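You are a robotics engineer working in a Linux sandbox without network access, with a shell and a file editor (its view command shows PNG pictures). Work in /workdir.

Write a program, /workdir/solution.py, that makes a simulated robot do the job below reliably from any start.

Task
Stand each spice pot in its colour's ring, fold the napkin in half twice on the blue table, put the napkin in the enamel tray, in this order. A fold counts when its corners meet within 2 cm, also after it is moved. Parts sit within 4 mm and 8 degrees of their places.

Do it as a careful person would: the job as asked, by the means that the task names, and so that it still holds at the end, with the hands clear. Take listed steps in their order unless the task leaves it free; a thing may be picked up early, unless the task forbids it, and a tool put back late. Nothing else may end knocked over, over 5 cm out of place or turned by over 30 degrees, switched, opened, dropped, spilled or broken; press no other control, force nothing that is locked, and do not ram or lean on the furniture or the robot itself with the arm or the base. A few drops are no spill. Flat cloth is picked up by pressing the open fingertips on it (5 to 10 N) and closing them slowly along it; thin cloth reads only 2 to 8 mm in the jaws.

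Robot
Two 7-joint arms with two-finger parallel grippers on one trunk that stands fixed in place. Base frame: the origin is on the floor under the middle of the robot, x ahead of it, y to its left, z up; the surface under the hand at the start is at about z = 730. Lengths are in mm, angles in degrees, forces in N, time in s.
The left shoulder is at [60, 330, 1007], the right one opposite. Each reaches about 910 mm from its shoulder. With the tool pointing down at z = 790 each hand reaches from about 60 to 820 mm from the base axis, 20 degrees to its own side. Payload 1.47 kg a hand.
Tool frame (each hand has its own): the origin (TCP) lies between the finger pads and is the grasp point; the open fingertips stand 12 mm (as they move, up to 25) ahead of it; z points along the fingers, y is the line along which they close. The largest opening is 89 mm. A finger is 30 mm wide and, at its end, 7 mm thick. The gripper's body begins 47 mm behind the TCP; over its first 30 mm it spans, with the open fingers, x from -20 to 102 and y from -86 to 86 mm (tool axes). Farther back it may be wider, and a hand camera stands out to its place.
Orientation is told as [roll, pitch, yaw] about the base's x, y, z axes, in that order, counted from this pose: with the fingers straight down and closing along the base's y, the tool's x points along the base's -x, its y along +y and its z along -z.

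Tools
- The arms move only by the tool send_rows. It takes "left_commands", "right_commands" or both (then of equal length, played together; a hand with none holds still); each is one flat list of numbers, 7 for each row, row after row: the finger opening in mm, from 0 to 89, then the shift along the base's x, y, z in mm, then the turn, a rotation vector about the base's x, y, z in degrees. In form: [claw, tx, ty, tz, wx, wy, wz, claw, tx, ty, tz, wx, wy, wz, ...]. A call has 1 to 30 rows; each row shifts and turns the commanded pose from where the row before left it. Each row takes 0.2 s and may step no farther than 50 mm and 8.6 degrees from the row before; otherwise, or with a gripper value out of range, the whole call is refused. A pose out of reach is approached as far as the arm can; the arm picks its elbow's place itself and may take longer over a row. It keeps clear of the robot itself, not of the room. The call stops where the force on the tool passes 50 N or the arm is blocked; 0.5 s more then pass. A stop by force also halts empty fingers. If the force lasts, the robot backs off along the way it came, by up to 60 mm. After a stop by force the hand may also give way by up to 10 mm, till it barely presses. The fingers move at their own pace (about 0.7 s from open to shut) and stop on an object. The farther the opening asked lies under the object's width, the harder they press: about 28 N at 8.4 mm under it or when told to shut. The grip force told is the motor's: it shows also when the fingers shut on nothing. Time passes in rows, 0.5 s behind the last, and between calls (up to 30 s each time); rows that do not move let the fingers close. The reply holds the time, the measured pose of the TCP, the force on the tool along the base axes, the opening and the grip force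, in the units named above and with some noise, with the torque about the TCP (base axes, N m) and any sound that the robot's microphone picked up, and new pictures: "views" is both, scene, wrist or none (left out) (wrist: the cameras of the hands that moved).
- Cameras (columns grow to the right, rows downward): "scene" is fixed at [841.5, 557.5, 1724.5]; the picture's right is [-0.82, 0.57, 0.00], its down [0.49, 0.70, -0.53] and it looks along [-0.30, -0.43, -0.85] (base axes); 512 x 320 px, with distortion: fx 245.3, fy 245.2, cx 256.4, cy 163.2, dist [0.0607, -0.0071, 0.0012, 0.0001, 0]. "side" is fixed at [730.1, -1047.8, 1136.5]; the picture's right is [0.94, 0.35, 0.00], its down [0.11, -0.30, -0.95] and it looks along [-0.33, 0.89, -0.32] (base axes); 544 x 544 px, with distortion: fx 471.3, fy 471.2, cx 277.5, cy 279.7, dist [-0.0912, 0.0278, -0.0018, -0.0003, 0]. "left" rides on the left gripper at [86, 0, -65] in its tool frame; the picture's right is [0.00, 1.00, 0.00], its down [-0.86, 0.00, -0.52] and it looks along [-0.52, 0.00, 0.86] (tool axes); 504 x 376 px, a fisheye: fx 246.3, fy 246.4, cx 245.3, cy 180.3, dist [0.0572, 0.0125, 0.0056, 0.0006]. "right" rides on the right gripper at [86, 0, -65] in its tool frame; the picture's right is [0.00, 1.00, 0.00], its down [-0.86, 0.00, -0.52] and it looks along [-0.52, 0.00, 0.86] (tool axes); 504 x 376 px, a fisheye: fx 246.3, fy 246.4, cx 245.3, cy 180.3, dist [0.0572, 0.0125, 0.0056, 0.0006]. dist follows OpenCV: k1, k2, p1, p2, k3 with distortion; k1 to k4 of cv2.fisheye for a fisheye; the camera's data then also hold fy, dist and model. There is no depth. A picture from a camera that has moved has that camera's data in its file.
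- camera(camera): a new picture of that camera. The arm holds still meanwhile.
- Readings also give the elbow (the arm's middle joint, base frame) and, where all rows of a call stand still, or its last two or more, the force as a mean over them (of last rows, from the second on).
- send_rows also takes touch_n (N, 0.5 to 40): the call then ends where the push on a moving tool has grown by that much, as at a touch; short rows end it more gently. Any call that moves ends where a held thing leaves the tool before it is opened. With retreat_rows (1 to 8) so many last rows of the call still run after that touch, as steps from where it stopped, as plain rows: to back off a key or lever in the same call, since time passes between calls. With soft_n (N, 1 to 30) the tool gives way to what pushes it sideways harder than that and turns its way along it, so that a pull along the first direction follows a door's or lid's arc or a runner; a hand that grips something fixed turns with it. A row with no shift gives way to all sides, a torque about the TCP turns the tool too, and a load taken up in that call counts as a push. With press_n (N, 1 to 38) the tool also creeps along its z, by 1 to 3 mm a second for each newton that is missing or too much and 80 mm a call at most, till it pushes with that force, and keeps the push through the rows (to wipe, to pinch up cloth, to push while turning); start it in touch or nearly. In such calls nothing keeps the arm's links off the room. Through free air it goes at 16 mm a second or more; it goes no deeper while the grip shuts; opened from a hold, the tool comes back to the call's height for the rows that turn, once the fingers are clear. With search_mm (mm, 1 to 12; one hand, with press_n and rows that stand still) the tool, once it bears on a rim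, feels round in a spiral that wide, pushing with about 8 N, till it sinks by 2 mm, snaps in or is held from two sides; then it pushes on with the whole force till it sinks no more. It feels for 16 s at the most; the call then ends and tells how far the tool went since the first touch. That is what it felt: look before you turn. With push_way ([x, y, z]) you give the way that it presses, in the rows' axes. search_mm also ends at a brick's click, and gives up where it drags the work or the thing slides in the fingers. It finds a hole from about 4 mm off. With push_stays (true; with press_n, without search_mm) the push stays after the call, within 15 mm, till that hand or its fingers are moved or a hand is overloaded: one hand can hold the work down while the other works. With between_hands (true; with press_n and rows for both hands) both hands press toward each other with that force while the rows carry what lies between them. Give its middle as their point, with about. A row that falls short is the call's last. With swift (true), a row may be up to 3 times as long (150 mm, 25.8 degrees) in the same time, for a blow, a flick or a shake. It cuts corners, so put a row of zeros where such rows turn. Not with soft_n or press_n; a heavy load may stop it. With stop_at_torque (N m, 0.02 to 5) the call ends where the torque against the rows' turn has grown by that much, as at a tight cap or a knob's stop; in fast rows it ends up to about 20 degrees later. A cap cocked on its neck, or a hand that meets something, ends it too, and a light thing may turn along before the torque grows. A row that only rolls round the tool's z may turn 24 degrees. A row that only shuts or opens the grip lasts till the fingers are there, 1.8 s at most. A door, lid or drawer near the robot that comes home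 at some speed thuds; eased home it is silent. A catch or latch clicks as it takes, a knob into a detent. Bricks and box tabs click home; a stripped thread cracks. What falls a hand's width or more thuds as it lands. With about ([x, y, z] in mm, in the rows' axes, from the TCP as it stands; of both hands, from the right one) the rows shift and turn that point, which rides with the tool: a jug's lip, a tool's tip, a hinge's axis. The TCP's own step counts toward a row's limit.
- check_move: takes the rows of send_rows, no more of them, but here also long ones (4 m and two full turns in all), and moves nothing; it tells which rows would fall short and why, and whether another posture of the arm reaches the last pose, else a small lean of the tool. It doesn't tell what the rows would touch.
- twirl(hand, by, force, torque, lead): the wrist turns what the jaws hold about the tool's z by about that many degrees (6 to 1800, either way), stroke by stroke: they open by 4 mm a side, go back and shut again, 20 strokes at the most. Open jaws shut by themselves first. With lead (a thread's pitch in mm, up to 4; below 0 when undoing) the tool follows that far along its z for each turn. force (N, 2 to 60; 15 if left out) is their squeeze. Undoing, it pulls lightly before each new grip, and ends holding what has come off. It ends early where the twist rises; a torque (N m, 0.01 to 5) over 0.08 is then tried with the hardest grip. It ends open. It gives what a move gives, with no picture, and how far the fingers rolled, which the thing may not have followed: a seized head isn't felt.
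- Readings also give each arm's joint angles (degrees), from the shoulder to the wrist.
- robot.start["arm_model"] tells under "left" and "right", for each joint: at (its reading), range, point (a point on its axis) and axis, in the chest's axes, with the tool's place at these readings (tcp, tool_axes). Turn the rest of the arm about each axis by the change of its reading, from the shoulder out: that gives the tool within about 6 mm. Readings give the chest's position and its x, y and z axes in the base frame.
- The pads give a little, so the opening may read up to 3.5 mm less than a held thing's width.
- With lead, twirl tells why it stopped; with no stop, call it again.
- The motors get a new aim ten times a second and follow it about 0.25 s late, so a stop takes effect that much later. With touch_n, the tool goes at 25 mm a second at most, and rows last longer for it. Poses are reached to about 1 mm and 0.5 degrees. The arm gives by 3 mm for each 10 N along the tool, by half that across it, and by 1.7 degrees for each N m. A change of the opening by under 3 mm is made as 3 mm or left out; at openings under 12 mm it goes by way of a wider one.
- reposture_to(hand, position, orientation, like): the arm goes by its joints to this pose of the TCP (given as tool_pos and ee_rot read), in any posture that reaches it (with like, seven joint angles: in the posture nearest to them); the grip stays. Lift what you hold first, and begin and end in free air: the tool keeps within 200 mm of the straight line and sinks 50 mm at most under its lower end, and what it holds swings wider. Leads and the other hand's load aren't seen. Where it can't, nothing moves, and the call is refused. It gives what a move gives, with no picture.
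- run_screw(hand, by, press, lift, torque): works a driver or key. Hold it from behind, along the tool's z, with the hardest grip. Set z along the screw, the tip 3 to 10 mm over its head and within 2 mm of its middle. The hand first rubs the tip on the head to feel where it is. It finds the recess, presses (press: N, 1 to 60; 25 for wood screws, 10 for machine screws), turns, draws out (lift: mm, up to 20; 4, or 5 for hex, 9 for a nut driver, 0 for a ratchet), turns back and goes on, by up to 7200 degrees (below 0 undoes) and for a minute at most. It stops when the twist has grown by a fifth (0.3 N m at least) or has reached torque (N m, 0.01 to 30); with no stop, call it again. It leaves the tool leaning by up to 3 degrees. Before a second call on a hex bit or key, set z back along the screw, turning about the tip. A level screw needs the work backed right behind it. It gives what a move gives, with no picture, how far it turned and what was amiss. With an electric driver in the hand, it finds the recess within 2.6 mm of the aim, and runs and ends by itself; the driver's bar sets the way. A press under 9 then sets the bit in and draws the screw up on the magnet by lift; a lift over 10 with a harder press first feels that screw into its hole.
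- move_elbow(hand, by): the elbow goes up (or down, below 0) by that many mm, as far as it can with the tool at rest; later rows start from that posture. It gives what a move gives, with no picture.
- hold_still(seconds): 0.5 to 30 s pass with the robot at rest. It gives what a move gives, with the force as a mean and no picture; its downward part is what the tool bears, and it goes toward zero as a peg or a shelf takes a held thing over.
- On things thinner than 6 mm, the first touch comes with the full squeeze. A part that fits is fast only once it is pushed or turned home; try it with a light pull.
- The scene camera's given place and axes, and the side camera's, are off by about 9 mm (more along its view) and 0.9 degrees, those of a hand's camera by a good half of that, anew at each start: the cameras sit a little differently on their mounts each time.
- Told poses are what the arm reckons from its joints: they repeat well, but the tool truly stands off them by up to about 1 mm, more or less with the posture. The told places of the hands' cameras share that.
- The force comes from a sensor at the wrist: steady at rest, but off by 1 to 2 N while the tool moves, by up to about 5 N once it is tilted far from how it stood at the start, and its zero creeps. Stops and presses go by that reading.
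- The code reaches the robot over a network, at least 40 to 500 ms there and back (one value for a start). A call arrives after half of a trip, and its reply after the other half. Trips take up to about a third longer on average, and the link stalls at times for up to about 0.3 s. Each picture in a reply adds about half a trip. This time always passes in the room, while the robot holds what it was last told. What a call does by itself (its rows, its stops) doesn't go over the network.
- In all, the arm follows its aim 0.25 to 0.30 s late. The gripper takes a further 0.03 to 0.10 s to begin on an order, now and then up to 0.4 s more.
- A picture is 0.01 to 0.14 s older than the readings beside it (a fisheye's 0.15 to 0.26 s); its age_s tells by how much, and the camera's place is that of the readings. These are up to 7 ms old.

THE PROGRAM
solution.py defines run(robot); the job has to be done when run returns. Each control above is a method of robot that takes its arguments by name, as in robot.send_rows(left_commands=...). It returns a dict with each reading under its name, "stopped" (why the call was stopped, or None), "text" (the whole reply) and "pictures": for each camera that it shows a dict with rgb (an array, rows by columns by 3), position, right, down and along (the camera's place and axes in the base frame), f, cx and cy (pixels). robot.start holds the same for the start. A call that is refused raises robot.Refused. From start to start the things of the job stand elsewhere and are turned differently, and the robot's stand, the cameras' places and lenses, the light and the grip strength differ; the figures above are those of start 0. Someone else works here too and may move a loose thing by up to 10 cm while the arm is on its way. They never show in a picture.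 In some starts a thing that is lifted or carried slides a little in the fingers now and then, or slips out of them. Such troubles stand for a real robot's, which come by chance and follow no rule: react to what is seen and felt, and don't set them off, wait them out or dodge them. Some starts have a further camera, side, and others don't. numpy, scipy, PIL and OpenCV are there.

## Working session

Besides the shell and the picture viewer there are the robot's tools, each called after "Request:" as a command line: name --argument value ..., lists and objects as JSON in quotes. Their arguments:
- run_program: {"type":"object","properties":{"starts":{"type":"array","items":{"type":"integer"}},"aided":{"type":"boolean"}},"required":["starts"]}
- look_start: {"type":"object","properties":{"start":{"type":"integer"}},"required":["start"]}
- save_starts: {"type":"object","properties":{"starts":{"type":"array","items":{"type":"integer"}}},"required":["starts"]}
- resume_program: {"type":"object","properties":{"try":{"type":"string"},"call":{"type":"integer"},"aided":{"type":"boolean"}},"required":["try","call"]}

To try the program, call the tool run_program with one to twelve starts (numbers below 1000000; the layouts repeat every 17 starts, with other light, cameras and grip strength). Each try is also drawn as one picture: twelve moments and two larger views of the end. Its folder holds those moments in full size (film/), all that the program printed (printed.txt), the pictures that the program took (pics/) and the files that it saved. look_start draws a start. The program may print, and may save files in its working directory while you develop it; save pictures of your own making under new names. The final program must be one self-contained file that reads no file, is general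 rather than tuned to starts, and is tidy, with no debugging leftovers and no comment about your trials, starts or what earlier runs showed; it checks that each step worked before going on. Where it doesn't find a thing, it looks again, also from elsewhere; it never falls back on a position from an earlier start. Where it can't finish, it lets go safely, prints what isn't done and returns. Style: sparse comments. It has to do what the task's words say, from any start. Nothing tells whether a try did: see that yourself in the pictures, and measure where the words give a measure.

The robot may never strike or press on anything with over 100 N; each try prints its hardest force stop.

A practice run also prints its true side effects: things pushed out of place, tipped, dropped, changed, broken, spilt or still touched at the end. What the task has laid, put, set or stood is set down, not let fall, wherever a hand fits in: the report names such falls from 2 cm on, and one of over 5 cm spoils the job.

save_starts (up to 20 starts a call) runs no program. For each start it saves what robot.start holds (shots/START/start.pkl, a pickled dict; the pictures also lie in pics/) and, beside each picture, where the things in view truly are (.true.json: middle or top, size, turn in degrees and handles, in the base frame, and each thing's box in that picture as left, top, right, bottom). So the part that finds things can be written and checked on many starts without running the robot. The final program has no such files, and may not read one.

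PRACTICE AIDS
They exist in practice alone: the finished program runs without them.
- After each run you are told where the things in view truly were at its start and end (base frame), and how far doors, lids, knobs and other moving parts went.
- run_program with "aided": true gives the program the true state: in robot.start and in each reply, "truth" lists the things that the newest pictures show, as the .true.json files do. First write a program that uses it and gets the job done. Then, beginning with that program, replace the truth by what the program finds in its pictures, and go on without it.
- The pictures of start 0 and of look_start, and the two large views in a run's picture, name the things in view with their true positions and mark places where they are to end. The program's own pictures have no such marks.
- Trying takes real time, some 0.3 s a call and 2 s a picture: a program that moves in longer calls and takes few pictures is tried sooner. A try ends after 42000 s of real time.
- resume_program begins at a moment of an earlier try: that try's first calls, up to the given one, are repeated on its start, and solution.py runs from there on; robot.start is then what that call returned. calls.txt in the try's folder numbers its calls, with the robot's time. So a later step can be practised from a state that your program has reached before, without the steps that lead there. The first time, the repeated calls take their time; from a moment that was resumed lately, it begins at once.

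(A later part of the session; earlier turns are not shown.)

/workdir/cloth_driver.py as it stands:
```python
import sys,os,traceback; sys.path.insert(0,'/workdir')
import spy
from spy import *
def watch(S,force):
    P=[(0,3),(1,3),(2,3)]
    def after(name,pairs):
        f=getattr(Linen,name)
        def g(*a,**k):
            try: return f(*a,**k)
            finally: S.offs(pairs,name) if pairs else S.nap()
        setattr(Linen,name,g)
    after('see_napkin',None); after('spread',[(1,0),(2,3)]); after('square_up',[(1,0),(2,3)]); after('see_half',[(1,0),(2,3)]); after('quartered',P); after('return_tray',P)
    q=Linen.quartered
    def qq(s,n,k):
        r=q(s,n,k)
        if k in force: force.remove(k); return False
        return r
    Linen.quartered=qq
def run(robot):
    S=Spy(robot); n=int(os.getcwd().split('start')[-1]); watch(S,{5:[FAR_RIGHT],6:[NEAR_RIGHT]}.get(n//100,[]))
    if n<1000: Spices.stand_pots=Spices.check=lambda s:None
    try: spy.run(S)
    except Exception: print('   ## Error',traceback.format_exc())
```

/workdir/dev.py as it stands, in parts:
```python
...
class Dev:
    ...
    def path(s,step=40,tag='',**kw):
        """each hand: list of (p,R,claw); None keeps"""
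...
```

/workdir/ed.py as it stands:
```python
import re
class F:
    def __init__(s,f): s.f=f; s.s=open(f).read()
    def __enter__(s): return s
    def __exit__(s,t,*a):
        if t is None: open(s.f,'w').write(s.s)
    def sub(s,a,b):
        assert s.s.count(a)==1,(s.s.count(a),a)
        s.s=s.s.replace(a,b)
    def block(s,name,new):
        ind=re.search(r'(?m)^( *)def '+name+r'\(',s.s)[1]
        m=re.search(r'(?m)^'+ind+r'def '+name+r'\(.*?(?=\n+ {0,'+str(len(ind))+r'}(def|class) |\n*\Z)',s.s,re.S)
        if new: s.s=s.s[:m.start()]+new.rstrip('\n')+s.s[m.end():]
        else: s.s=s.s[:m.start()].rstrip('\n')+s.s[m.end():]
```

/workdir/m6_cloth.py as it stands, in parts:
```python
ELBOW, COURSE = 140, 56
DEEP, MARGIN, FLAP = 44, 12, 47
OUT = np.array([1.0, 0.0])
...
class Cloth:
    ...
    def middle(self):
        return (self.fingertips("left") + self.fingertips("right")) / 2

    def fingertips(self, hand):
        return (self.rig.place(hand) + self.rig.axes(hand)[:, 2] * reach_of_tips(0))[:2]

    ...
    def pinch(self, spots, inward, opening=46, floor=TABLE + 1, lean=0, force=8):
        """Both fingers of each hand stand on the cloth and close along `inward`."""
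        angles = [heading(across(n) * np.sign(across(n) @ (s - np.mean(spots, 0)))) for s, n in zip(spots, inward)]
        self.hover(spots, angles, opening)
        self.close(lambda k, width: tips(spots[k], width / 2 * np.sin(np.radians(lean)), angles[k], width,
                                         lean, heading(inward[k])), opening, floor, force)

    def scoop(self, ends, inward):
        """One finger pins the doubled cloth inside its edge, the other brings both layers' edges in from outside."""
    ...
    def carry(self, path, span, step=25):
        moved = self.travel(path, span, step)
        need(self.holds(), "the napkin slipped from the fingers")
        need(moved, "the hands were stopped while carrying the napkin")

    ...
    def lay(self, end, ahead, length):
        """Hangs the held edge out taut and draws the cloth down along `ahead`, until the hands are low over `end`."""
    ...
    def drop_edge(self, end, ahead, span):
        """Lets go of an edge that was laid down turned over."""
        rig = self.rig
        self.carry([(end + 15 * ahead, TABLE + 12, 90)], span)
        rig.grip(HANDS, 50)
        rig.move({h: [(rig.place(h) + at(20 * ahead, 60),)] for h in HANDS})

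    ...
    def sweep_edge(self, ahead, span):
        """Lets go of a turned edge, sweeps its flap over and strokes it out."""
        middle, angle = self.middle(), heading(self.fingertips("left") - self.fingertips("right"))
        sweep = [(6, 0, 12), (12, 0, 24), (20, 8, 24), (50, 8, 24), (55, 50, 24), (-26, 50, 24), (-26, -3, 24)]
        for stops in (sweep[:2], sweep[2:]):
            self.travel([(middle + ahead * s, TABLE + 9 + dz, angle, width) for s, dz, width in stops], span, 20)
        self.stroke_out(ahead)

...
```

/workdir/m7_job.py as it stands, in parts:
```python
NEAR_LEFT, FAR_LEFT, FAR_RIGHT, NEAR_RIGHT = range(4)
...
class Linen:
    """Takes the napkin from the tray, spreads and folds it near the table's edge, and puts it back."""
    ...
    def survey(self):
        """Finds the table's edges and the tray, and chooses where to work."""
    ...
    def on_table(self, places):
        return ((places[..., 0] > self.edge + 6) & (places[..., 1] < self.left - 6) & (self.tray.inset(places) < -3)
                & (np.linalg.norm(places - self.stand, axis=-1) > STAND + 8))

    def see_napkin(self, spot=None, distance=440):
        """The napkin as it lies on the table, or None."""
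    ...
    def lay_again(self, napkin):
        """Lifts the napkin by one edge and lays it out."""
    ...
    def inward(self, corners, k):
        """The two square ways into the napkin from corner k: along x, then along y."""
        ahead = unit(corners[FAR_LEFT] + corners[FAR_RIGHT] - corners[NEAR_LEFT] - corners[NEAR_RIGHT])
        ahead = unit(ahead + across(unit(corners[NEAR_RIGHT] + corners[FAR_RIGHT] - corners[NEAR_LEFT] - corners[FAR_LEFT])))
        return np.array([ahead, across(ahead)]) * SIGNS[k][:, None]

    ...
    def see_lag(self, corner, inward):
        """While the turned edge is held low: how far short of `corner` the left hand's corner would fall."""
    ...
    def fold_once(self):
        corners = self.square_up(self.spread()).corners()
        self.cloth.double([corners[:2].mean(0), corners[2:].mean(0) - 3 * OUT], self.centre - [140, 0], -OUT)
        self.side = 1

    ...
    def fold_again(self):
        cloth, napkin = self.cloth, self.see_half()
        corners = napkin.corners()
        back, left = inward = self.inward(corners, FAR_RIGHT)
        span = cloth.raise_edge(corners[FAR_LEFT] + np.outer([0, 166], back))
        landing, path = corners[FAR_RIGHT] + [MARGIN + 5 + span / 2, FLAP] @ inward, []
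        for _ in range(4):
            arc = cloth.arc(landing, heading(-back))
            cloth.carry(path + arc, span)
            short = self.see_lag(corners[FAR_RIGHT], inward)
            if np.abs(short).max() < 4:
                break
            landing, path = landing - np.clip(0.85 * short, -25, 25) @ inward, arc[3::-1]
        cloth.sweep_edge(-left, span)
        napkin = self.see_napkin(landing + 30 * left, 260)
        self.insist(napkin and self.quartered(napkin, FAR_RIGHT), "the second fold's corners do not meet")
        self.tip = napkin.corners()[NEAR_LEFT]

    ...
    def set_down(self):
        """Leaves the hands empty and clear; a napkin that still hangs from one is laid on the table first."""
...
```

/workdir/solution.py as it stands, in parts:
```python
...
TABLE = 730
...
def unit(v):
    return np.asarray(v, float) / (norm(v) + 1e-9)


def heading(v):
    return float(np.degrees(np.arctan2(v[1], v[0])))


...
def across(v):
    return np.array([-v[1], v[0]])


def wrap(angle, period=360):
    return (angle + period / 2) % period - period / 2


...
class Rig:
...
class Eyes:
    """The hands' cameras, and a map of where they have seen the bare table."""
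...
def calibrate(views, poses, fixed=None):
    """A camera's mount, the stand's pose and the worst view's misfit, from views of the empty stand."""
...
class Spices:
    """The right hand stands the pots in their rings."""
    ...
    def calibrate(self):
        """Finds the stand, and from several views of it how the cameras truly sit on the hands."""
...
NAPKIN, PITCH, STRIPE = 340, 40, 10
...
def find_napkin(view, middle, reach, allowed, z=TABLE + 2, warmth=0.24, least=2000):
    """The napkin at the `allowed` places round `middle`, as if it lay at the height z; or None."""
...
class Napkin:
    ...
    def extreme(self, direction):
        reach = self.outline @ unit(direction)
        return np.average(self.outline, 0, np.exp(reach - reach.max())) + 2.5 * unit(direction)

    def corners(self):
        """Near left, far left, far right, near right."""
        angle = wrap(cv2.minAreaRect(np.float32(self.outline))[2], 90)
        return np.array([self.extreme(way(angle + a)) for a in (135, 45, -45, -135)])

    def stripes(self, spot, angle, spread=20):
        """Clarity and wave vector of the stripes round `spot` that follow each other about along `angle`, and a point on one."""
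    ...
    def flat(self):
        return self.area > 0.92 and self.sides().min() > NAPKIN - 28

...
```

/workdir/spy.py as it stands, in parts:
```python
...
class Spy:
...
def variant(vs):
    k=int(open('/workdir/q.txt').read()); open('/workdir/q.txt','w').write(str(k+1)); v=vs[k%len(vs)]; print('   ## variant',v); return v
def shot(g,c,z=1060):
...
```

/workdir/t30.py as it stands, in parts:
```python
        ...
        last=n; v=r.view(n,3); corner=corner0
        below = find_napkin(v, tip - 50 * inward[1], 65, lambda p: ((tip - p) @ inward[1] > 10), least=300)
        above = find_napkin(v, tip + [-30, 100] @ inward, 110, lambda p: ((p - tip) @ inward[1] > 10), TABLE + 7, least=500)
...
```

View /workdir/runs/115_start2009/film.png

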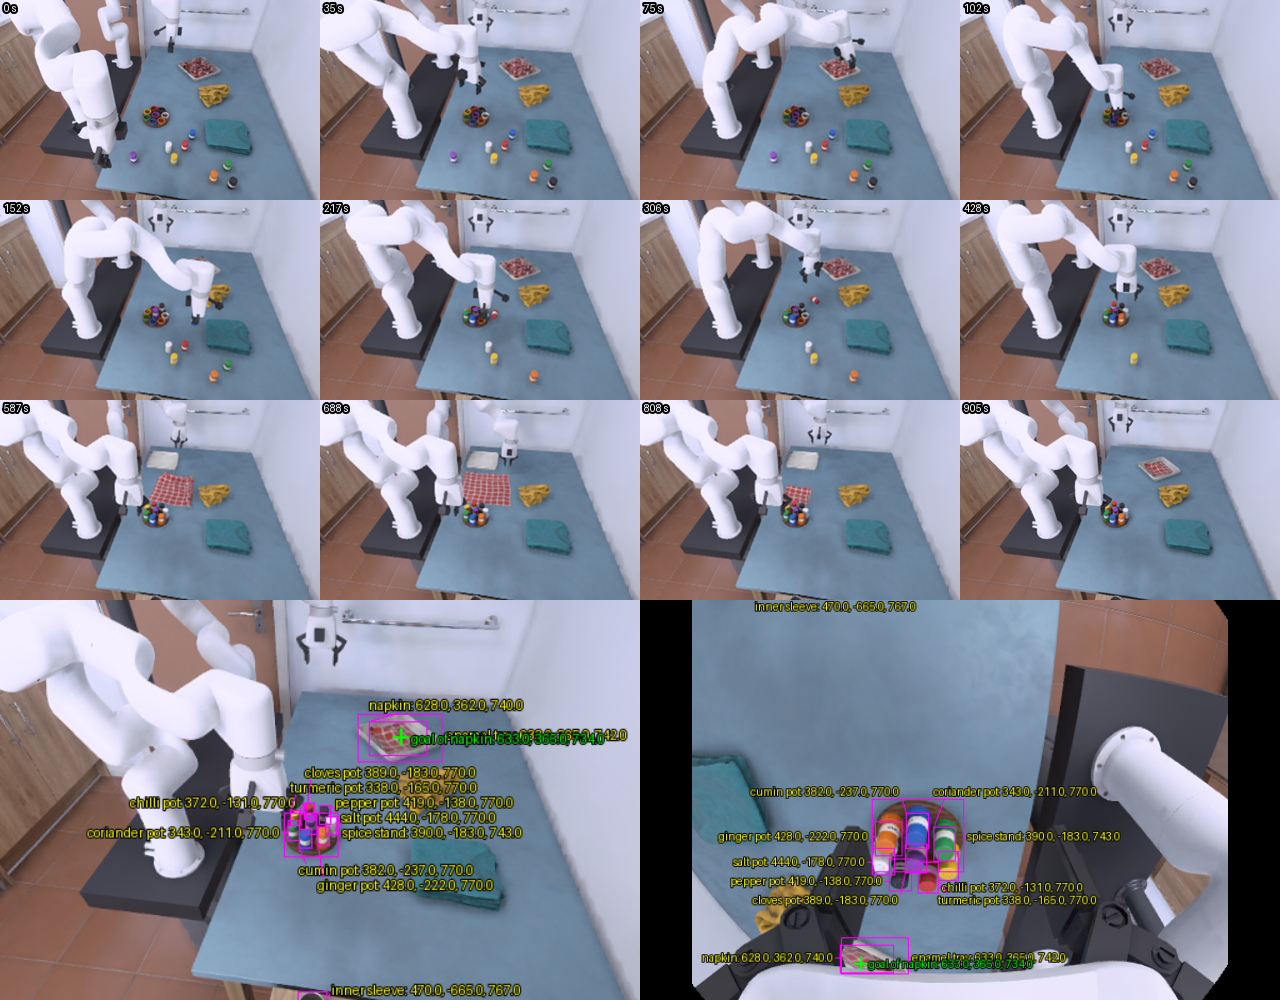

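```bash
cd /workdir && python3 - <<'E'
from ed import F
with F('m7_job.py') as f:
    f.block('see_lag','''    def see_lag(self, inward):
        """While the turned edge is held low: how far short of the corner ahead the left hand's corner would fall."""
        view, tip = self.eyes.view("left"), self.cloth.fingertips("left")
        below = find_napkin(view, tip - 50 * inward[1], 65, lambda p: self.on_table(p) & ((tip - p) @ inward[1] > 10), least=50)
        above = find_napkin(view, tip + [-30, 100] @ inward, 110, lambda p: self.on_table(p) & ((p - tip) @ inward[1] > 10), TABLE + 7, least=500)
        if not (below and above):
            return np.array([0, -25])  # the fingers hide that corner
        corner, stripe = below.extreme(-inward.sum(0)), above.stripes(tip + [8, 30] @ inward, heading(inward[1]), 10)[2]
        short = inward @ (tip - corner) - [MARGIN - 2, DEEP]
        rough = (short[1] + 2 * ((above.outline - corner) @ inward[1]).max() - NAPKIN - 26) / 2
        short[1] = rough + wrap(inward[1] @ (stripe - corner) - self.hems[NEAR_LEFT, 1] - rough, PITCH)
        print("   ## lag", corner, inward @ (tip - corner), short, round(rough))
        return short
''')
    f.sub('self.see_lag(corners[FAR_RIGHT], inward)','self.see_lag(inward)')
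    f.sub(' - 3 * OUT]',']')
with F('m6_cloth.py') as f: f.sub('44, 12, 47','44, 12, 55')
E
sed -i 's/least=300/least=50/' t30.py; python3 t30.py | grep -E "^(2011|2006 7|2004|2003)"
cat > unfold_driver.py <<'E'
import sys,os,traceback; sys.path.insert(0,'/workdir')
import spy
from spy import *
from cloth_driver import watch
def run(robot):
    S=Spy(robot); n=int(os.getcwd().split('start')[-1]); watch(S,[])
    g=Rig(S); e=Eyes(g); sp=Spices(g,e); sp.calibrate(); L=Linen(g,e,sp.stand); c=L.cloth
    try:
        L.survey(); L.fold_once()
        try: L.fold_again()
        except Trouble as t: print('Trouble',t); L.set_down()
        nap=L.see_napkin(L.centre-[55,80],360); C=nap.corners(); back,left=inward=L.inward(C,FAR_RIGHT); a=heading(-back)
        c.pinch([C[FAR_RIGHT]+[16,34]@inward,C[NEAR_RIGHT]+[-16,34]@inward],[left]*2,floor=TABLE+4)
        start,span=c.middle(),c.span()
        c.carry([(start+s*left,TABLE+z,a) for s,z in ((5,30),(40,80),(120,105),(200,80),(245,35),(255,11))],span)
        c.sweep_edge(left,span)
        nap=L.see_napkin(L.centre-[55,0],360); C=nap.corners(); ends=C[[NEAR_LEFT,NEAR_RIGHT]]; ahead=across(unit(ends[1]-ends[0]))
        print('   ## variant',n%2)
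        if n%2:
            along=unit(ends[0]-ends[1]); c.pinch([ends[0]-14*along+30*ahead,ends[1]+14*along+30*ahead],[ahead]*2,floor=TABLE+2)
            c.carry([(c.middle(),TABLE+175,heading(along))],c.span(),35); end=L.centre+[70,0]
            c.drop_edge(end,OUT,c.lay(end,OUT,180)); L.side=-1
        else:
            c.scoop(ends,ahead); c.carry([(c.middle(),TABLE+175,heading(ends[0]-ends[1]))],c.span(),35); end=L.centre-[70,0]
            c.drop_edge(end,-OUT,c.lay(end,-OUT,149)); L.side=1
        for _ in range(4):
            nap=L.see_napkin()
            if nap.flat(): print('   ## flat'); break
            L.lay_again(nap)
        else: L.see_napkin()
    except Exception: print('   ## Error',traceback.format_exc())
E
cp unfold_driver.py solution.py
```

```text
2003 330 moved [ 8.1 12.3] off [10.6 33. ] tip -20 crease -20 -> -4 0.3 ang -10 35 0.3
2003 332 moved [14.3 17.9] off [ 4.3 36. ] tip -17 crease -23 -> -2 0.29 ang -12 35 0.29
2003 335 moved [10.8 12.5] off [12.7 38.7] tip -14 crease -14 -> 3 0.28 ang -12 35 0.28
2004 898 moved [ 2.5 15.3] off [13.1 30.6] tip -22 crease -16 -> -19 0.3 ang -8 35 0.3
2004 900 moved [ 2.2 26.6] off [12.9 39.3] tip -14 crease -8 -> 0 0.3 ang -2 35 0.3
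2006 728 moved [9.5 0.6] off [ 7.8 46.9] tip -6 crease 19 -> -1 0.29 ang 10 35 0.29
2006 731 moved [9.1 0.2] off [10.6 34.7] tip -18 crease 8 -> -14 0.25 ang 10 35 0.25
2006 733 moved [11.   0.1] off [ 0.8 32.5] tip -21 crease 6 -> -9 0.31 ang 12 35 0.31
2011 334 moved [10.2 18.3] off [ 6.9 29.1] tip -24 crease -8 -> -7 0.21 ang -8 35 0.21
2011 337 moved [0. 0.] off [11.5 37.2] tip -16 crease 0 -> 5 0.22 ang 6 35 0.22
2011 339 moved [0. 0.] off [ 9.2 32.8] tip -20 crease -15 -> -3 0.18 ang 4 35 0.18
```

Request:
run_program --starts '[700,701,702,703,704,705,706,707,708,709,710,711]' --aided true

```text
start 700: the program ran to its end; ended at 554 s after 257 calls; force stops 0; side effects: none; picture: runs/116_start700/film.png
truly, at the start (base frame, mm): spice stand middle [390.0, -183.0, 743.0], turned 6.0 degrees; salt pot middle [488.0, -391.0, 758.0], turned -141.0 degrees; pepper pot middle [768.0, -523.0, 758.0], turned 43.0 degrees; chilli pot middle [565.0, -371.0, 758.0], turned 77.0 degrees; turmeric pot middle [519.0, -450.0, 758.0], turned -23.0 degrees; coriander pot middle [756.0, -445.0, 758.0], turned 155.0 degrees; cumin pot middle [599.0, -298.0, 758.0], turned 87.0 degrees; ginger pot middle [693.0, -508.0, 758.0], turned -118.0 degrees; cloves pot middle [334.0, -470.0, 758.0], turned 138.0 degrees; napkin middle [630.0, 366.0, 749.0], its own corners [[510.0, 392.0, 735.0], [613.0, 211.0, 735.0], [750.0, 311.0, 735.0], [644.0, 505.0, 735.0]], 40% lying open; blue table top [640.0, 45.0, 730.0], turned -90.0 degrees; linen tray top [632.0, 366.0, 734.0], turned -53.0 degrees; yellow t-shirt middle [730.0, 53.0, 763.0], its own corners (two of the hem, then the upper outer ends) [[677.0, -26.0, 732.0], [657.0, 149.0, 735.0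], [725.0, 120.0, 731.0], [733.0, 31.0, 731.0]], the middle of its top edge [747.0, 117.0, 732.0], 18% lying open; enamel tray middle [632.0, 366.0, 742.0], turned -53.0 degrees; folded teal t-shirt middle [778.0, -262.0, 761.0], turned -89.0 degrees
truly, at the end (base frame, mm): spice stand middle [390.0, -183.0, 743.0], turned 6.0 degrees; salt pot middle [488.0, -391.0, 758.0], turned -141.0 degrees; pepper pot middle [768.0, -523.0, 758.0], turned 43.0 degrees; chilli pot middle [565.0, -371.0, 758.0], turned 77.0 degrees; turmeric pot middle [519.0, -450.0, 758.0], turned -23.0 degrees; coriander pot middle [756.0, -445.0, 758.0], turned 155.0 degrees; cumin pot middle [599.0, -298.0, 758.0], turned 87.0 degrees; ginger pot middle [693.0, -508.0, 758.0], turned -118.0 degrees; cloves pot middle [334.0, -470.0, 758.0], turned 138.0 degrees; napkin middle [435.0, 96.0, 731.0], its own corners [[279.0, 285.0, 737.0], [607.0, 248.0, 731.0], [579.0, -81.0, 731.0], [255.0, -52.0, 731.0]], 98% lying open; blue table top [640.0, 45.0, 730.0], turned -90.0 degrees; linen tray top [350.0, 436.0, 734.0], turned -179.0 degrees; yellow t-shirt middle [730.0, 53.0, 763.0], its own corners (two of the hem, then the upper outer ends) [[677.0, -26.0, 732.0], [657.0, 149.0, 735.0], [725.0, 120.0, 731.0], [733.0, 31.0, 731.0]], the middle of its top edge [747.0, 117.0, 732.0], 18% lying open; inner sleeve middle [470.0, -665.0, 767.0], turned 0.0 degrees

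start 701: the program ran to its end; ended at 519 s after 252 calls; force stops 0; side effects: napkin is still touched; picture: runs/116_start701/film.png
truly, at the start (base frame, mm): spice stand middle [520.0, -180.0, 743.0], turned -102.0 degrees; salt pot middle [390.0, -400.0, 758.0], turned -60.0 degrees; pepper pot middle [666.0, -608.0, 758.0], turned 136.0 degrees; chilli pot middle [706.0, -662.0, 758.0], turned -178.0 degrees; turmeric pot middle [277.0, -411.0, 758.0], turned 178.0 degrees; coriander pot middle [477.0, -438.0, 758.0], turned -130.0 degrees; cumin pot middle [597.0, -519.0, 758.0], turned 158.0 degrees; ginger pot middle [571.0, -632.0, 758.0], turned -41.0 degrees; cloves pot middle [288.0, -592.0, 758.0], turned 51.0 degrees; napkin middle [491.0, 373.0, 749.0], its own corners [[404.0, 459.0, 735.0], [394.0, 251.0, 735.0], [563.0, 262.0, 735.0], [578.0, 482.0, 735.0]], 39% lying open; blue table top [640.0, -55.0, 730.0], turned -90.0 degrees; linen tray top [493.0, 372.0, 734.0], turned -86.0 degrees; folded teal t-shirt middle [778.0, -362.0, 761.0], turned -89.0 degrees; yellow t-shirt middle [730.0, -47.0, 763.0], its own corners (two of the hem, then the upper outer ends) [[677.0, -126.0, 732.0], [657.0, 49.0, 735.0], [725.0, 20.0, 731.0], [733.0, -69.0, 731.0]], the middle of its top edge [747.0, 17.0, 732.0], 18% lying open; folded teal t-shirt middle [789.0, -369.0, 740.0], turned -91.0 degrees
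truly, at the end (base frame, mm): spice stand middle [520.0, -180.0, 743.0], turned -102.0 degrees; salt pot middle [390.0, -400.0, 758.0], turned -60.0 degrees; pepper pot middle [666.0, -608.0, 758.0], turned 136.0 degrees; chilli pot middle [706.0, -662.0, 758.0], turned -178.0 degrees; turmeric pot middle [277.0, -411.0, 758.0], turned 178.0 degrees; coriander pot middle [477.0, -438.0, 758.0], turned -130.0 degrees; cumin pot middle [597.0, -519.0, 758.0], turned 158.0 degrees; ginger pot middle [571.0, -632.0, 758.0], turned -41.0 degrees; cloves pot middle [288.0, -592.0, 758.0], turned 51.0 degrees; napkin middle [361.0, 131.0, 739.0], its own corners [[262.0, 164.0, 755.0], [306.0, 204.0, 731.0], [310.0, 23.0, 731.0], [515.0, 36.0, 731.0]], 43% lying open; blue table top [640.0, -55.0, 730.0], turned -90.0 degrees; linen tray top [350.0, 439.0, 734.0], turned -180.0 degrees; enamel tray middle [350.0, 439.0, 742.0], turned -180.0 degrees; yellow t-shirt middle [730.0, -47.0, 763.0], its own corners (two of the hem, then the upper outer ends) [[677.0, -126.0, 732.0], [657.0, 49.0, 735.0], [725.0, 20.0, 731.0], [733.0, -69.0, 731.0]], the middle of its top edge [747.0, 17.0, 732.0], 18% lying open
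truly, parts that move: door lever turns from 0 (shut) to 40 (open) degrees: -0 at the start, -0 to -0 on the way, -0 at the end

start 702: the program ran to its end; ended at 486 s after 245 calls; force stops 0; side effects: none; picture: runs/116_start702/film.png
truly, at the start (base frame, mm): spice stand middle [548.0, -306.0, 743.0], turned -89.0 degrees; salt pot middle [447.0, -472.0, 758.0], turned 93.0 degrees; pepper pot middle [526.0, -462.0, 758.0], turned -37.0 degrees; chilli pot middle [431.0, -278.0, 758.0], turned -115.0 degrees; turmeric pot middle [618.0, -467.0, 758.0], turned 65.0 degrees; coriander pot middle [743.0, -465.0, 758.0], turned -32.0 degrees; cumin pot middle [463.0, -546.0, 758.0], turned -77.0 degrees; ginger pot middle [567.0, -519.0, 758.0], turned -179.0 degrees; cloves pot middle [350.0, -302.0, 758.0], turned 116.0 degrees; napkin middle [679.0, 411.0, 749.0], its own corners [[565.0, 458.0, 735.0], [634.0, 261.0, 735.0], [787.0, 335.0, 735.0], [718.0, 545.0, 735.0]], 39% lying open; blue table top [640.0, 45.0, 730.0], turned -90.0 degrees; linen tray top [681.0, 411.0, 734.0], turned -64.0 degrees; yellow t-shirt middle [730.0, 53.0, 763.0], its own corners (two of the hem, then the upper outer ends) [[677.0, -26.0, 732.0], [657.0, 149.0, 735.0], [725.0, 120.0, 731.0], [733.0, 31.0, 731.0]], the middle of its top edge [747.0, 117.0, 732.0], 18% lying open; enamel tray middle [681.0, 411.0, 742.0], turned -64.0 degrees
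truly, at the end (base frame, mm): spice stand middle [548.0, -306.0, 743.0], turned -89.0 degrees; salt pot middle [447.0, -472.0, 758.0], turned 93.0 degrees; pepper pot middle [526.0, -462.0, 758.0], turned -37.0 degrees; chilli pot middle [431.0, -278.0, 758.0], turned -115.0 degrees; turmeric pot middle [618.0, -467.0, 758.0], turned 65.0 degrees; coriander pot middle [743.0, -465.0, 758.0], turned -32.0 degrees; cumin pot middle [463.0, -546.0, 758.0], turned -77.0 degrees; ginger pot middle [567.0, -519.0, 758.0], turned -179.0 degrees; cloves pot middle [350.0, -302.0, 758.0], turned 116.0 degrees; napkin middle [410.0, 38.0, 732.0], its own corners [[572.0, 209.0, 745.0], [572.0, -109.0, 737.0], [252.0, -136.0, 731.0], [250.0, 206.0, 731.0]], 97% lying open; blue table top [640.0, 45.0, 730.0], turned -90.0 degrees; linen tray top [350.0, 386.0, 734.0], turned -180.0 degrees; yellow t-shirt middle [730.0, 53.0, 763.0], its own corners (two of the hem, then the upper outer ends) [[677.0, -26.0, 732.0], [657.0, 150.0, 736.0], [725.0, 120.0, 731.0], [733.0, 31.0, 731.0]], the middle of its top edge [747.0, 117.0, 732.0], 18% lying open; inner sleeve middle [470.0, -665.0, 767.0], turned 0.0 degrees

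start 703: the program ran to its end; ended at 501 s after 223 calls; force stops 0; side effects: none; picture: runs/116_start703/film.png
truly, at the start (base frame, mm): spice stand middle [494.0, -321.0, 743.0], turned 5.0 degrees; salt pot middle [272.0, -456.0, 758.0], turned -80.0 degrees; pepper pot middle [495.0, -532.0, 758.0], turned 64.0 degrees; chilli pot middle [408.0, -513.0, 758.0], turned 58.0 degrees; turmeric pot middle [505.0, -459.0, 758.0], turned 19.0 degrees; coriander pot middle [735.0, -555.0, 758.0], turned 35.0 degrees; cumin pot middle [642.0, -549.0, 758.0], turned -63.0 degrees; ginger pot middle [464.0, -597.0, 758.0], turned 33.0 degrees; cloves pot middle [565.0, -655.0, 758.0], turned 108.0 degrees; napkin middle [565.0, 315.0, 749.0], its own corners [[544.0, 436.0, 735.0], [416.0, 271.0, 735.0], [561.0, 183.0, 735.0], [699.0, 355.0, 735.0]], 39% lying open; blue table top [640.0, -55.0, 730.0], turned -90.0 degrees; linen tray top [566.0, 313.0, 734.0], turned -121.0 degrees; yellow t-shirt middle [730.0, -47.0, 763.0], its own corners (two of the hem, then the upper outer ends) [[677.0, -126.0, 732.0], [657.0, 49.0, 735.0], [725.0, 20.0, 731.0], [733.0, -69.0, 731.0]], the middle of its top edge [747.0, 17.0, 732.0], 18% lying open; enamel tray middle [566.0, 313.0, 742.0], turned -121.0 degrees; folded teal t-shirt middle [778.0, -362.0, 761.0], turned -89.0 degrees; inner sleeve middle [470.0, -765.0, 767.0], turned 0.0 degrees
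truly, at the end (base frame, mm): spice stand middle [494.0, -321.0, 743.0], turned 5.0 degrees; salt pot middle [272.0, -456.0, 758.0], turned -80.0 degrees; pepper pot middle [495.0, -532.0, 758.0], turned 64.0 degrees; chilli pot middle [408.0, -513.0, 758.0], turned 58.0 degrees; turmeric pot middle [505.0, -459.0, 758.0], turned 19.0 degrees; coriander pot middle [735.0, -555.0, 758.0], turned 35.0 degrees; cumin pot middle [642.0, -549.0, 758.0], turned -63.0 degrees; ginger pot middle [464.0, -597.0, 758.0], turned 33.0 degrees; cloves pot middle [565.0, -655.0, 758.0], turned 108.0 degrees; napkin middle [416.0, 28.0, 731.0], its own corners [[246.0, 207.0, 731.0], [575.0, 193.0, 731.0], [578.0, -138.0, 731.0], [252.0, -132.0, 731.0]], 98% lying open; blue table top [640.0, -55.0, 730.0], turned -90.0 degrees; linen tray top [350.0, 384.0, 734.0], turned 180.0 degrees; yellow t-shirt middle [730.0, -47.0, 763.0], its own corners (two of the hem, then the upper outer ends) [[677.0, -126.0, 732.0], [658.0, 50.0, 735.0], [725.0, 20.0, 731.0], [733.0, -69.0, 731.0]], the middle of its top edge [747.0, 17.0, 732.0], 18% lying open
truly, parts that move: door lever turns from 0 (shut) to 40 (open) degrees: -0 at the start, -0 to -0 on the way, -0 at the end

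start 704: the program ran to its end; ended at 174 s after 96 calls; force stops 0; side effects: napkin is still touched; picture: runs/116_start704/film.png
truly, at the start (base frame, mm): spice stand middle [459.0, -118.0, 743.0], turned -97.0 degrees; salt pot middle [438.0, -324.0, 758.0], turned 22.0 degrees; pepper pot middle [553.0, -307.0, 758.0], turned 10.0 degrees; chilli pot middle [723.0, -448.0, 758.0], turned 121.0 degrees; turmeric pot middle [671.0, -358.0, 758.0], turned -178.0 degrees; coriander pot middle [652.0, -162.0, 758.0], turned 10.0 degrees; cumin pot middle [539.0, -538.0, 758.0], turned -17.0 degrees; ginger pot middle [630.0, -477.0, 758.0], turned -89.0 degrees; cloves pot middle [334.0, -482.0, 758.0], turned 154.0 degrees; napkin middle [679.0, 401.0, 749.0], its own corners [[594.0, 489.0, 735.0], [580.0, 281.0, 735.0], [749.0, 288.0, 735.0], [768.0, 509.0, 735.0]], 39% lying open; blue table top [690.0, 45.0, 730.0], turned -90.0 degrees; linen tray top [682.0, 400.0, 734.0], turned -87.0 degrees; folded teal t-shirt middle [828.0, -262.0, 761.0], turned -89.0 degrees; folded teal t-shirt middle [839.0, -269.0, 740.0], turned -91.0 degrees; yellow t-shirt middle [780.0, 53.0, 763.0], its own corners (two of the hem, then the upper outer ends) [[727.0, -26.0, 732.0], [707.0, 149.0, 735.0], [775.0, 120.0, 731.0], [783.0, 31.0, 731.0]], the middle of its top edge [797.0, 117.0, 732.0], 18% lying open; inner sleeve middle [520.0, -665.0, 767.0], turned 0.0 degrees
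truly, at the end (base frame, mm): spice stand middle [459.0, -118.0, 743.0], turned -97.0 degrees; salt pot middle [438.0, -324.0, 758.0], turned 22.0 degrees; pepper pot middle [553.0, -307.0, 758.0], turned 10.0 degrees; chilli pot middle [723.0, -448.0, 758.0], turned 121.0 degrees; turmeric pot middle [671.0, -358.0, 758.0], turned -178.0 degrees; coriander pot middle [652.0, -162.0, 758.0], turned 10.0 degrees; cumin pot middle [539.0, -538.0, 758.0], turned -17.0 degrees; ginger pot middle [630.0, -477.0, 758.0], turned -89.0 degrees; cloves pot middle [334.0, -482.0, 758.0], turned 154.0 degrees; napkin middle [501.0, 156.0, 733.0], its own corners [[374.0, 303.0, 749.0], [559.0, 267.0, 740.0], [578.0, -14.0, 735.0], [346.0, 33.0, 731.0]], 72% lying open; blue table top [690.0, 45.0, 730.0], turned -90.0 degrees; linen tray top [399.0, 499.0, 734.0], turned -180.0 degrees; enamel tray middle [399.0, 499.0, 742.0], turned -180.0 degrees; yellow t-shirt middle [780.0, 53.0, 763.0], its own corners (two of the hem, then the upper outer ends) [[727.0, -26.0, 732.0], [707.0, 149.0, 735.0], [775.0, 120.0, 731.0], [783.0, 31.0, 731.0]], the middle of its top edge [797.0, 117.0, 732.0], 18% lying open

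start 705: the program ran to its end; ended at 547 s after 279 calls; force stops 0; side effects: napkin is still touched; picture: runs/116_start705/film.png
truly, at the start (base frame, mm): spice stand middle [463.0, -309.0, 743.0], turned 7.0 degrees; salt pot middle [652.0, -610.0, 758.0], turned -149.0 degrees; pepper pot middle [482.0, -529.0, 758.0], turned -37.0 degrees; chilli pot middle [557.0, -586.0, 758.0], turned 148.0 degrees; turmeric pot middle [560.0, -439.0, 758.0], turned -60.0 degrees; coriander pot middle [583.0, -658.0, 758.0], turned 180.0 degrees; cumin pot middle [417.0, -495.0, 758.0], turned -132.0 degrees; ginger pot middle [371.0, -621.0, 758.0], turned 168.0 degrees; cloves pot middle [270.0, -444.0, 758.0], turned 153.0 degrees; napkin middle [588.0, 308.0, 749.0], its own corners [[506.0, 398.0, 735.0], [484.0, 191.0, 735.0], [654.0, 193.0, 735.0], [681.0, 412.0, 735.0]], 39% lying open; blue table top [640.0, -105.0, 730.0], turned -90.0 degrees; linen tray top [590.0, 306.0, 734.0], turned -89.0 degrees; enamel tray middle [590.0, 306.0, 742.0], turned -89.0 degrees; yellow t-shirt middle [730.0, -97.0, 763.0], its own corners (two of the hem, then the upper outer ends) [[677.0, -176.0, 732.0], [657.0, -1.0, 735.0], [725.0, -30.0, 731.0], [733.0, -119.0, 731.0]], the middle of its top edge [747.0, -33.0, 732.0], 18% lying open
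truly, at the end (base frame, mm): spice stand middle [463.0, -309.0, 743.0], turned 7.0 degrees; salt pot middle [652.0, -610.0, 758.0], turned -149.0 degrees; pepper pot middle [482.0, -529.0, 758.0], turned -37.0 degrees; chilli pot middle [557.0, -586.0, 758.0], turned 148.0 degrees; turmeric pot middle [560.0, -439.0, 758.0], turned -60.0 degrees; coriander pot middle [583.0, -658.0, 758.0], turned 180.0 degrees; cumin pot middle [417.0, -495.0, 758.0], turned -132.0 degrees; ginger pot middle [371.0, -621.0, 758.0], turned 168.0 degrees; cloves pot middle [270.0, -444.0, 758.0], turned 153.0 degrees; napkin middle [513.0, 36.0, 733.0], its own corners [[439.0, 220.0, 731.0], [404.0, 181.0, 731.0], [478.0, -142.0, 733.0], [474.0, -100.0, 732.0]], 52% lying open; blue table top [640.0, -105.0, 730.0], turned -90.0 degrees; linen tray top [344.0, 363.0, 734.0], turned -179.0 degrees; enamel tray middle [344.0, 363.0, 742.0], turned -179.0 degrees; yellow t-shirt middle [730.0, -97.0, 763.0], its own corners (two of the hem, then the upper outer ends) [[677.0, -176.0, 732.0], [657.0, -1.0, 736.0], [725.0, -30.0, 731.0], [733.0, -119.0, 731.0]], the middle of its top edge [747.0, -33.0, 732.0], 18% lying open; folded teal t-shirt middle [778.0, -412.0, 761.0], turned -89.0 degrees; folded teal t-shirt middle [789.0, -419.0, 740.0], turned -91.0 degrees

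start 706: the program ran to its end; ended at 487 s after 250 calls; force stops 0; side effects: none; picture: runs/116_start706/film.png
truly, at the start (base frame, mm): spice stand middle [365.0, -83.0, 743.0], turned -75.0 degrees; salt pot middle [629.0, -449.0, 758.0], turned 20.0 degrees; pepper pot middle [495.0, -322.0, 758.0], turned -151.0 degrees; chilli pot middle [564.0, -317.0, 758.0], turned -179.0 degrees; turmeric pot middle [564.0, -450.0, 758.0], turned -147.0 degrees; coriander pot middle [709.0, -468.0, 758.0], turned 117.0 degrees; cumin pot middle [386.0, -358.0, 758.0], turned 105.0 degrees; ginger pot middle [588.0, -542.0, 758.0], turned -155.0 degrees; cloves pot middle [785.0, -541.0, 758.0], turned -26.0 degrees; napkin middle [664.0, 390.0, 749.0], its own corners [[614.0, 502.0, 735.0], [529.0, 312.0, 735.0], [691.0, 260.0, 735.0], [785.0, 460.0, 735.0]], 39% lying open; blue table top [640.0, 45.0, 730.0], turned -90.0 degrees; linen tray top [666.0, 388.0, 734.0], turned -107.0 degrees; yellow t-shirt middle [730.0, 53.0, 763.0], its own corners (two of the hem, then the upper outer ends) [[677.0, -26.0, 732.0], [657.0, 149.0, 735.0], [725.0, 120.0, 731.0], [733.0, 31.0, 731.0]], the middle of its top edge [747.0, 117.0, 732.0], 18% lying open; enamel tray middle [666.0, 388.0, 742.0], turned -107.0 degrees
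truly, at the end (base frame, mm): spice stand middle [364.0, -119.0, 743.0], turned -77.0 degrees; salt pot middle [629.0, -449.0, 758.0], turned 20.0 degrees; pepper pot middle [495.0, -322.0, 758.0], turned -151.0 degrees; chilli pot middle [564.0, -317.0, 758.0], turned -179.0 degrees; turmeric pot middle [564.0, -450.0, 758.0], turned -147.0 degrees; coriander pot middle [709.0, -468.0, 758.0], turned 117.0 degrees; cumin pot middle [386.0, -358.0, 758.0], turned 105.0 degrees; ginger pot middle [588.0, -542.0, 758.0], turned -155.0 degrees; cloves pot middle [785.0, -541.0, 758.0], turned -26.0 degrees; napkin middle [442.0, 151.0, 732.0], its own corners [[275.0, 306.0, 731.0], [605.0, 318.0, 733.0], [601.0, -17.0, 731.0], [276.0, -5.0, 743.0]], 97% lying open; blue table top [640.0, 45.0, 730.0], turned -90.0 degrees; linen tray top [350.0, 498.0, 734.0], turned 180.0 degrees; yellow t-shirt middle [730.0, 53.0, 763.0], its own corners (two of the hem, then the upper outer ends) [[677.0, -26.0, 732.0], [657.0, 149.0, 735.0], [725.0, 120.0, 731.0], [733.0, 31.0, 731.0]], the middle of its top edge [747.0, 117.0, 732.0], 18% lying open; inner sleeve middle [470.0, -665.0, 767.0], turned 0.0 degrees

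start 707: the program ran to its end; ended at 455 s after 236 calls; force stops 0; side effects: none; picture: runs/116_start707/film.png
truly, at the start (base frame, mm): spice stand middle [487.0, -155.0, 743.0], turned 67.0 degrees; salt pot middle [493.0, -525.0, 758.0], turned -35.0 degrees; pepper pot middle [563.0, -297.0, 758.0], turned -160.0 degrees; chilli pot middle [433.0, -417.0, 758.0], turned 91.0 degrees; turmeric pot middle [613.0, -416.0, 758.0], turned 52.0 degrees; coriander pot middle [672.0, -536.0, 758.0], turned 140.0 degrees; cumin pot middle [825.0, -444.0, 758.0], turned -40.0 degrees; ginger pot middle [737.0, -421.0, 758.0], turned 19.0 degrees; cloves pot middle [504.0, -387.0, 758.0], turned -124.0 degrees; napkin middle [450.0, 314.0, 749.0], its own corners [[403.0, 427.0, 735.0], [314.0, 239.0, 735.0], [474.0, 184.0, 735.0], [573.0, 381.0, 735.0]], 39% lying open; blue table top [640.0, 45.0, 730.0], turned -90.0 degrees; linen tray top [452.0, 312.0, 734.0], turned -109.0 degrees; enamel tray middle [452.0, 312.0, 742.0], turned -109.0 degrees; yellow t-shirt middle [730.0, 53.0, 763.0], its own corners (two of the hem, then the upper outer ends) [[677.0, -26.0, 732.0], [657.0, 149.0, 735.0], [725.0, 120.0, 731.0], [733.0, 31.0, 731.0]], the middle of its top edge [747.0, 117.0, 732.0], 18% lying open
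truly, at the end (base frame, mm): spice stand middle [487.0, -155.0, 743.0], turned 67.0 degrees; salt pot middle [493.0, -525.0, 758.0], turned -35.0 degrees; pepper pot middle [563.0, -297.0, 758.0], turned -160.0 degrees; chilli pot middle [433.0, -417.0, 758.0], turned 91.0 degrees; turmeric pot middle [613.0, -416.0, 758.0], turned 52.0 degrees; coriander pot middle [672.0, -536.0, 758.0], turned 140.0 degrees; cumin pot middle [825.0, -444.0, 758.0], turned -40.0 degrees; ginger pot middle [737.0, -421.0, 758.0], turned 19.0 degrees; cloves pot middle [504.0, -387.0, 758.0], turned -124.0 degrees; napkin middle [445.0, 103.0, 732.0], its own corners [[603.0, 288.0, 731.0], [296.0, 249.0, 731.0], [292.0, -66.0, 731.0], [612.0, -50.0, 731.0]], 97% lying open; blue table top [640.0, 45.0, 730.0], turned -90.0 degrees; linen tray top [349.0, 465.0, 734.0], turned 180.0 degrees; yellow t-shirt middle [730.0, 53.0, 763.0], its own corners (two of the hem, then the upper outer ends) [[677.0, -26.0, 732.0], [657.0, 149.0, 735.0], [725.0, 120.0, 731.0], [733.0, 31.0, 731.0]], the middle of its top edge [747.0, 117.0, 732.0], 18% lying open; inner sleeve middle [470.0, -665.0, 767.0], turned 0.0 degrees

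start 708: the program ran to its end; ended at 578 s after 275 calls; force stops 0; side effects: none; picture: runs/116_start708/film.png
truly, at the start (base frame, mm): spice stand middle [595.0, -375.0, 743.0], turned -90.0 degrees; salt pot middle [752.0, -620.0, 758.0], turned -123.0 degrees; pepper pot middle [365.0, -244.0, 758.0], turned -104.0 degrees; chilli pot middle [606.0, -520.0, 758.0], turned 17.0 degrees; turmeric pot middle [734.0, -553.0, 758.0], turned 53.0 degrees; coriander pot middle [649.0, -611.0, 758.0], turned 162.0 degrees; cumin pot middle [360.0, -448.0, 758.0], turned 61.0 degrees; ginger pot middle [509.0, -485.0, 758.0], turned 86.0 degrees; cloves pot middle [585.0, -646.0, 758.0], turned 98.0 degrees; napkin middle [527.0, 268.0, 749.0], its own corners [[471.0, 377.0, 735.0], [397.0, 182.0, 735.0], [561.0, 140.0, 735.0], [643.0, 345.0, 735.0]], 39% lying open; blue table top [690.0, -55.0, 730.0], turned -90.0 degrees; linen tray top [529.0, 266.0, 734.0], turned -104.0 degrees; inner sleeve middle [520.0, -765.0, 767.0], turned 0.0 degrees; flame spreader middle [505.0, -860.0, 743.0], turned 0.0 degrees; enamel tray middle [529.0, 266.0, 742.0], turned -104.0 degrees; outer sleeve middle [630.0, -795.0, 764.0], turned 0.0 degrees
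truly, at the end (base frame, mm): spice stand middle [595.0, -375.0, 743.0], turned -90.0 degrees; salt pot middle [752.0, -620.0, 758.0], turned -123.0 degrees; pepper pot middle [365.0, -244.0, 758.0], turned -104.0 degrees; chilli pot middle [606.0, -520.0, 758.0], turned 17.0 degrees; turmeric pot middle [734.0, -553.0, 758.0], turned 53.0 degrees; coriander pot middle [649.0, -611.0, 758.0], turned 162.0 degrees; cumin pot middle [360.0, -448.0, 758.0], turned 61.0 degrees; ginger pot middle [509.0, -485.0, 758.0], turned 86.0 degrees; cloves pot middle [585.0, -646.0, 758.0], turned 98.0 degrees; napkin middle [476.0, 33.0, 732.0], its own corners [[312.0, 204.0, 740.0], [635.0, 204.0, 733.0], [638.0, -136.0, 732.0], [314.0, -125.0, 731.0]], 98% lying open; blue table top [690.0, -55.0, 730.0], turned -90.0 degrees; linen tray top [400.0, 383.0, 734.0], turned 180.0 degrees; yellow t-shirt middle [780.0, -47.0, 763.0], its own corners (two of the hem, then the upper outer ends) [[727.0, -126.0, 732.0], [707.0, 49.0, 735.0], [775.0, 20.0, 731.0], [783.0, -69.0, 731.0]], the middle of its top edge [797.0, 17.0, 732.0], 18% lying open
truly, parts that move: door lever turns from 0 (shut) to 40 (open) degrees: -0 at the start, -0 to -0 on the way, -0 at the end

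start 709: the program ran to its end; ended at 619 s after 301 calls; force stops 0; side effects: none; picture: runs/116_start709/film.png
truly, at the start (base frame, mm): spice stand middle [512.0, -254.0, 743.0], turned 102.0 degrees; salt pot middle [549.0, -406.0, 758.0], turned 82.0 degrees; pepper pot middle [543.0, -460.0, 758.0], turned 177.0 degrees; chilli pot middle [603.0, -410.0, 758.0], turned 174.0 degrees; turmeric pot middle [553.0, -550.0, 758.0], turned 121.0 degrees; coriander pot middle [692.0, -162.0, 758.0], turned -168.0 degrees; cumin pot middle [686.0, -345.0, 758.0], turned 179.0 degrees; ginger pot middle [694.0, -509.0, 758.0], turned 121.0 degrees; cloves pot middle [712.0, -441.0, 758.0], turned 38.0 degrees; napkin middle [657.0, 420.0, 749.0], its own corners [[624.0, 538.0, 735.0], [513.0, 362.0, 735.0], [665.0, 288.0, 735.0], [787.0, 473.0, 735.0]], 39% lying open; blue table top [740.0, 45.0, 730.0], turned -90.0 degrees; linen tray top [659.0, 418.0, 734.0], turned -116.0 degrees; enamel tray middle [659.0, 418.0, 742.0], turned -116.0 degrees
truly, at the end (base frame, mm): spice stand middle [512.0, -254.0, 743.0], turned 102.0 degrees; salt pot middle [549.0, -406.0, 758.0], turned 82.0 degrees; pepper pot middle [543.0, -460.0, 758.0], turned 177.0 degrees; chilli pot middle [603.0, -410.0, 758.0], turned 174.0 degrees; turmeric pot middle [553.0, -550.0, 758.0], turned 121.0 degrees; coriander pot middle [692.0, -162.0, 758.0], turned -168.0 degrees; cumin pot middle [686.0, -345.0, 758.0], turned 179.0 degrees; ginger pot middle [694.0, -509.0, 758.0], turned 121.0 degrees; cloves pot middle [712.0, -441.0, 758.0], turned 38.0 degrees; napkin middle [516.0, 84.0, 736.0], its own corners [[593.0, 126.0, 731.0], [362.0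, 215.0, 753.0], [365.0, -65.0, 735.0], [687.0, -57.0, 731.0]], 80% lying open; blue table top [740.0, 45.0, 730.0], turned -90.0 degrees; linen tray top [445.0, 384.0, 734.0], turned -180.0 degrees; yellow t-shirt middle [830.0, 53.0, 763.0], its own corners (two of the hem, then the upper outer ends) [[777.0, -26.0, 732.0], [757.0, 149.0, 735.0], [825.0, 120.0, 731.0], [833.0, 31.0, 731.0]], the middle of its top edge [847.0, 117.0, 732.0], 18% lying open; inner sleeve middle [570.0, -665.0, 767.0], turned 0.0 degrees

start 710: the program ran to its end; ended at 642 s after 307 calls; force stops 0; side effects: none; picture: runs/116_start710/film.png
truly, at the start (base frame, mm): spice stand middle [417.0, -263.0, 743.0], turned -81.0 degrees; salt pot middle [539.0, -377.0, 758.0], turned 176.0 degrees; pepper pot middle [856.0, -465.0, 758.0], turned 2.0 degrees; chilli pot middle [788.0, -598.0, 758.0], turned 139.0 degrees; turmeric pot middle [568.0, -492.0, 758.0], turned 66.0 degrees; coriander pot middle [636.0, -505.0, 758.0], turned 23.0 degrees; cumin pot middle [630.0, -433.0, 758.0], turned 44.0 degrees; ginger pot middle [567.0, -432.0, 758.0], turned -78.0 degrees; cloves pot middle [570.0, -147.0, 758.0], turned -159.0 degrees; napkin middle [519.0, 296.0, 749.0], its own corners [[436.0, 386.0, 735.0], [416.0, 179.0, 735.0], [586.0, 182.0, 735.0], [610.0, 402.0, 735.0]], 39% lying open; blue table top [690.0, -5.0, 730.0], turned -90.0 degrees; linen tray top [521.0, 295.0, 734.0], turned -88.0 degrees; enamel tray middle [521.0, 295.0, 742.0], turned -88.0 degrees; inner sleeve middle [520.0, -715.0, 767.0], turned 0.0 degrees; flame spreader middle [505.0, -810.0, 743.0], turned 0.0 degrees; yellow t-shirt middle [780.0, 3.0, 763.0],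 its own corners (two of the hem, then the upper outer ends) [[727.0, -76.0, 732.0], [707.0, 99.0, 735.0], [775.0, 70.0, 731.0], [783.0, -19.0, 731.0]], the middle of its top edge [797.0, 67.0, 732.0], 18% lying open
truly, at the end (base frame, mm): spice stand middle [417.0, -263.0, 743.0], turned -81.0 degrees; salt pot middle [539.0, -377.0, 758.0], turned 176.0 degrees; pepper pot middle [856.0, -465.0, 758.0], turned 2.0 degrees; chilli pot middle [788.0, -598.0, 758.0], turned 139.0 degrees; turmeric pot middle [568.0, -492.0, 758.0], turned 66.0 degrees; coriander pot middle [636.0, -505.0, 758.0], turned 23.0 degrees; cumin pot middle [630.0, -433.0, 758.0], turned 44.0 degrees; ginger pot middle [567.0, -432.0, 758.0], turned -78.0 degrees; cloves pot middle [587.0, -167.0, 758.0], turned 171.0 degrees; napkin middle [449.0, 36.0, 732.0], its own corners [[613.0, -140.0, 732.0], [619.0, 193.0, 731.0], [292.0, 209.0, 731.0], [290.0, -130.0, 731.0]], 98% lying open; blue table top [690.0, -5.0, 730.0], turned -90.0 degrees; linen tray top [405.0, 384.0, 734.0], turned -180.0 degrees; yellow t-shirt middle [780.0, 3.0, 763.0], its own corners (two of the hem, then the upper outer ends) [[727.0, -76.0, 732.0], [707.0, 99.0, 735.0], [775.0, 70.0, 731.0], [783.0, -19.0, 731.0]], the middle of its top edge [797.0, 67.0, 732.0], 18% lying open; inner sleeve middle [520.0, -715.0, 767.0], turned 0.0 degrees

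start 711: the program ran to its end; ended at 562 s after 296 calls; force stops 0; side effects: none; picture: runs/116_start711/film.png
truly, at the start (base frame, mm): spice stand middle [465.0, -260.0, 743.0], turned 150.0 degrees; salt pot middle [462.0, -659.0, 758.0], turned -158.0 degrees; pepper pot middle [386.0, -478.0, 758.0], turned -132.0 degrees; chilli pot middle [533.0, -596.0, 758.0], turned -97.0 degrees; turmeric pot middle [460.0, -597.0, 758.0], turned 39.0 degrees; coriander pot middle [786.0, -590.0, 758.0], turned 30.0 degrees; cumin pot middle [587.0, -623.0, 758.0], turned 132.0 degrees; ginger pot middle [628.0, -682.0, 758.0], turned 129.0 degrees; cloves pot middle [640.0, -557.0, 758.0], turned 179.0 degrees; napkin middle [691.0, 187.0, 749.0], its own corners [[624.0, 290.0, 735.0], [571.0, 88.0, 735.0], [738.0, 64.0, 735.0], [799.0, 276.0, 735.0]], 39% lying open; blue table top [690.0, -105.0, 730.0], turned -90.0 degrees; linen tray top [693.0, 186.0, 734.0], turned -98.0 degrees; folded teal t-shirt middle [828.0, -412.0, 761.0], turned -89.0 degrees
truly, at the end (base frame, mm): spice stand middle [465.0, -260.0, 743.0], turned 150.0 degrees; salt pot middle [462.0, -659.0, 758.0], turned -158.0 degrees; pepper pot middle [386.0, -478.0, 758.0], turned -132.0 degrees; chilli pot middle [533.0, -596.0, 758.0], turned -97.0 degrees; turmeric pot middle [460.0, -597.0, 758.0], turned 39.0 degrees; coriander pot middle [786.0, -590.0, 758.0], turned 30.0 degrees; cumin pot middle [587.0, -623.0, 758.0], turned 132.0 degrees; ginger pot middle [628.0, -682.0, 758.0], turned 129.0 degrees; cloves pot middle [640.0, -557.0, 758.0], turned 179.0 degrees; napkin middle [449.0, 29.0, 732.0], its own corners [[281.0, 202.0, 731.0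], [600.0, 183.0, 744.0], [605.0, -128.0, 745.0], [286.0, -133.0, 731.0]], 96% lying open; blue table top [690.0, -105.0, 730.0], turned -90.0 degrees; linen tray top [400.0, 372.0, 734.0], turned -180.0 degrees; yellow t-shirt middle [780.0, -97.0, 763.0], its own corners (two of the hem, then the upper outer ends) [[727.0, -176.0, 732.0], [707.0, 0.0, 735.0], [775.0, -30.0, 731.0], [783.0, -119.0, 731.0]], the middle of its top edge [797.0, -33.0, 732.0], 18% lying open
truly, parts that move: door lever turns from 0 (shut) to 40 (open) degrees: -0 at the start, -0 to -0 on the way, -0 at the end
```

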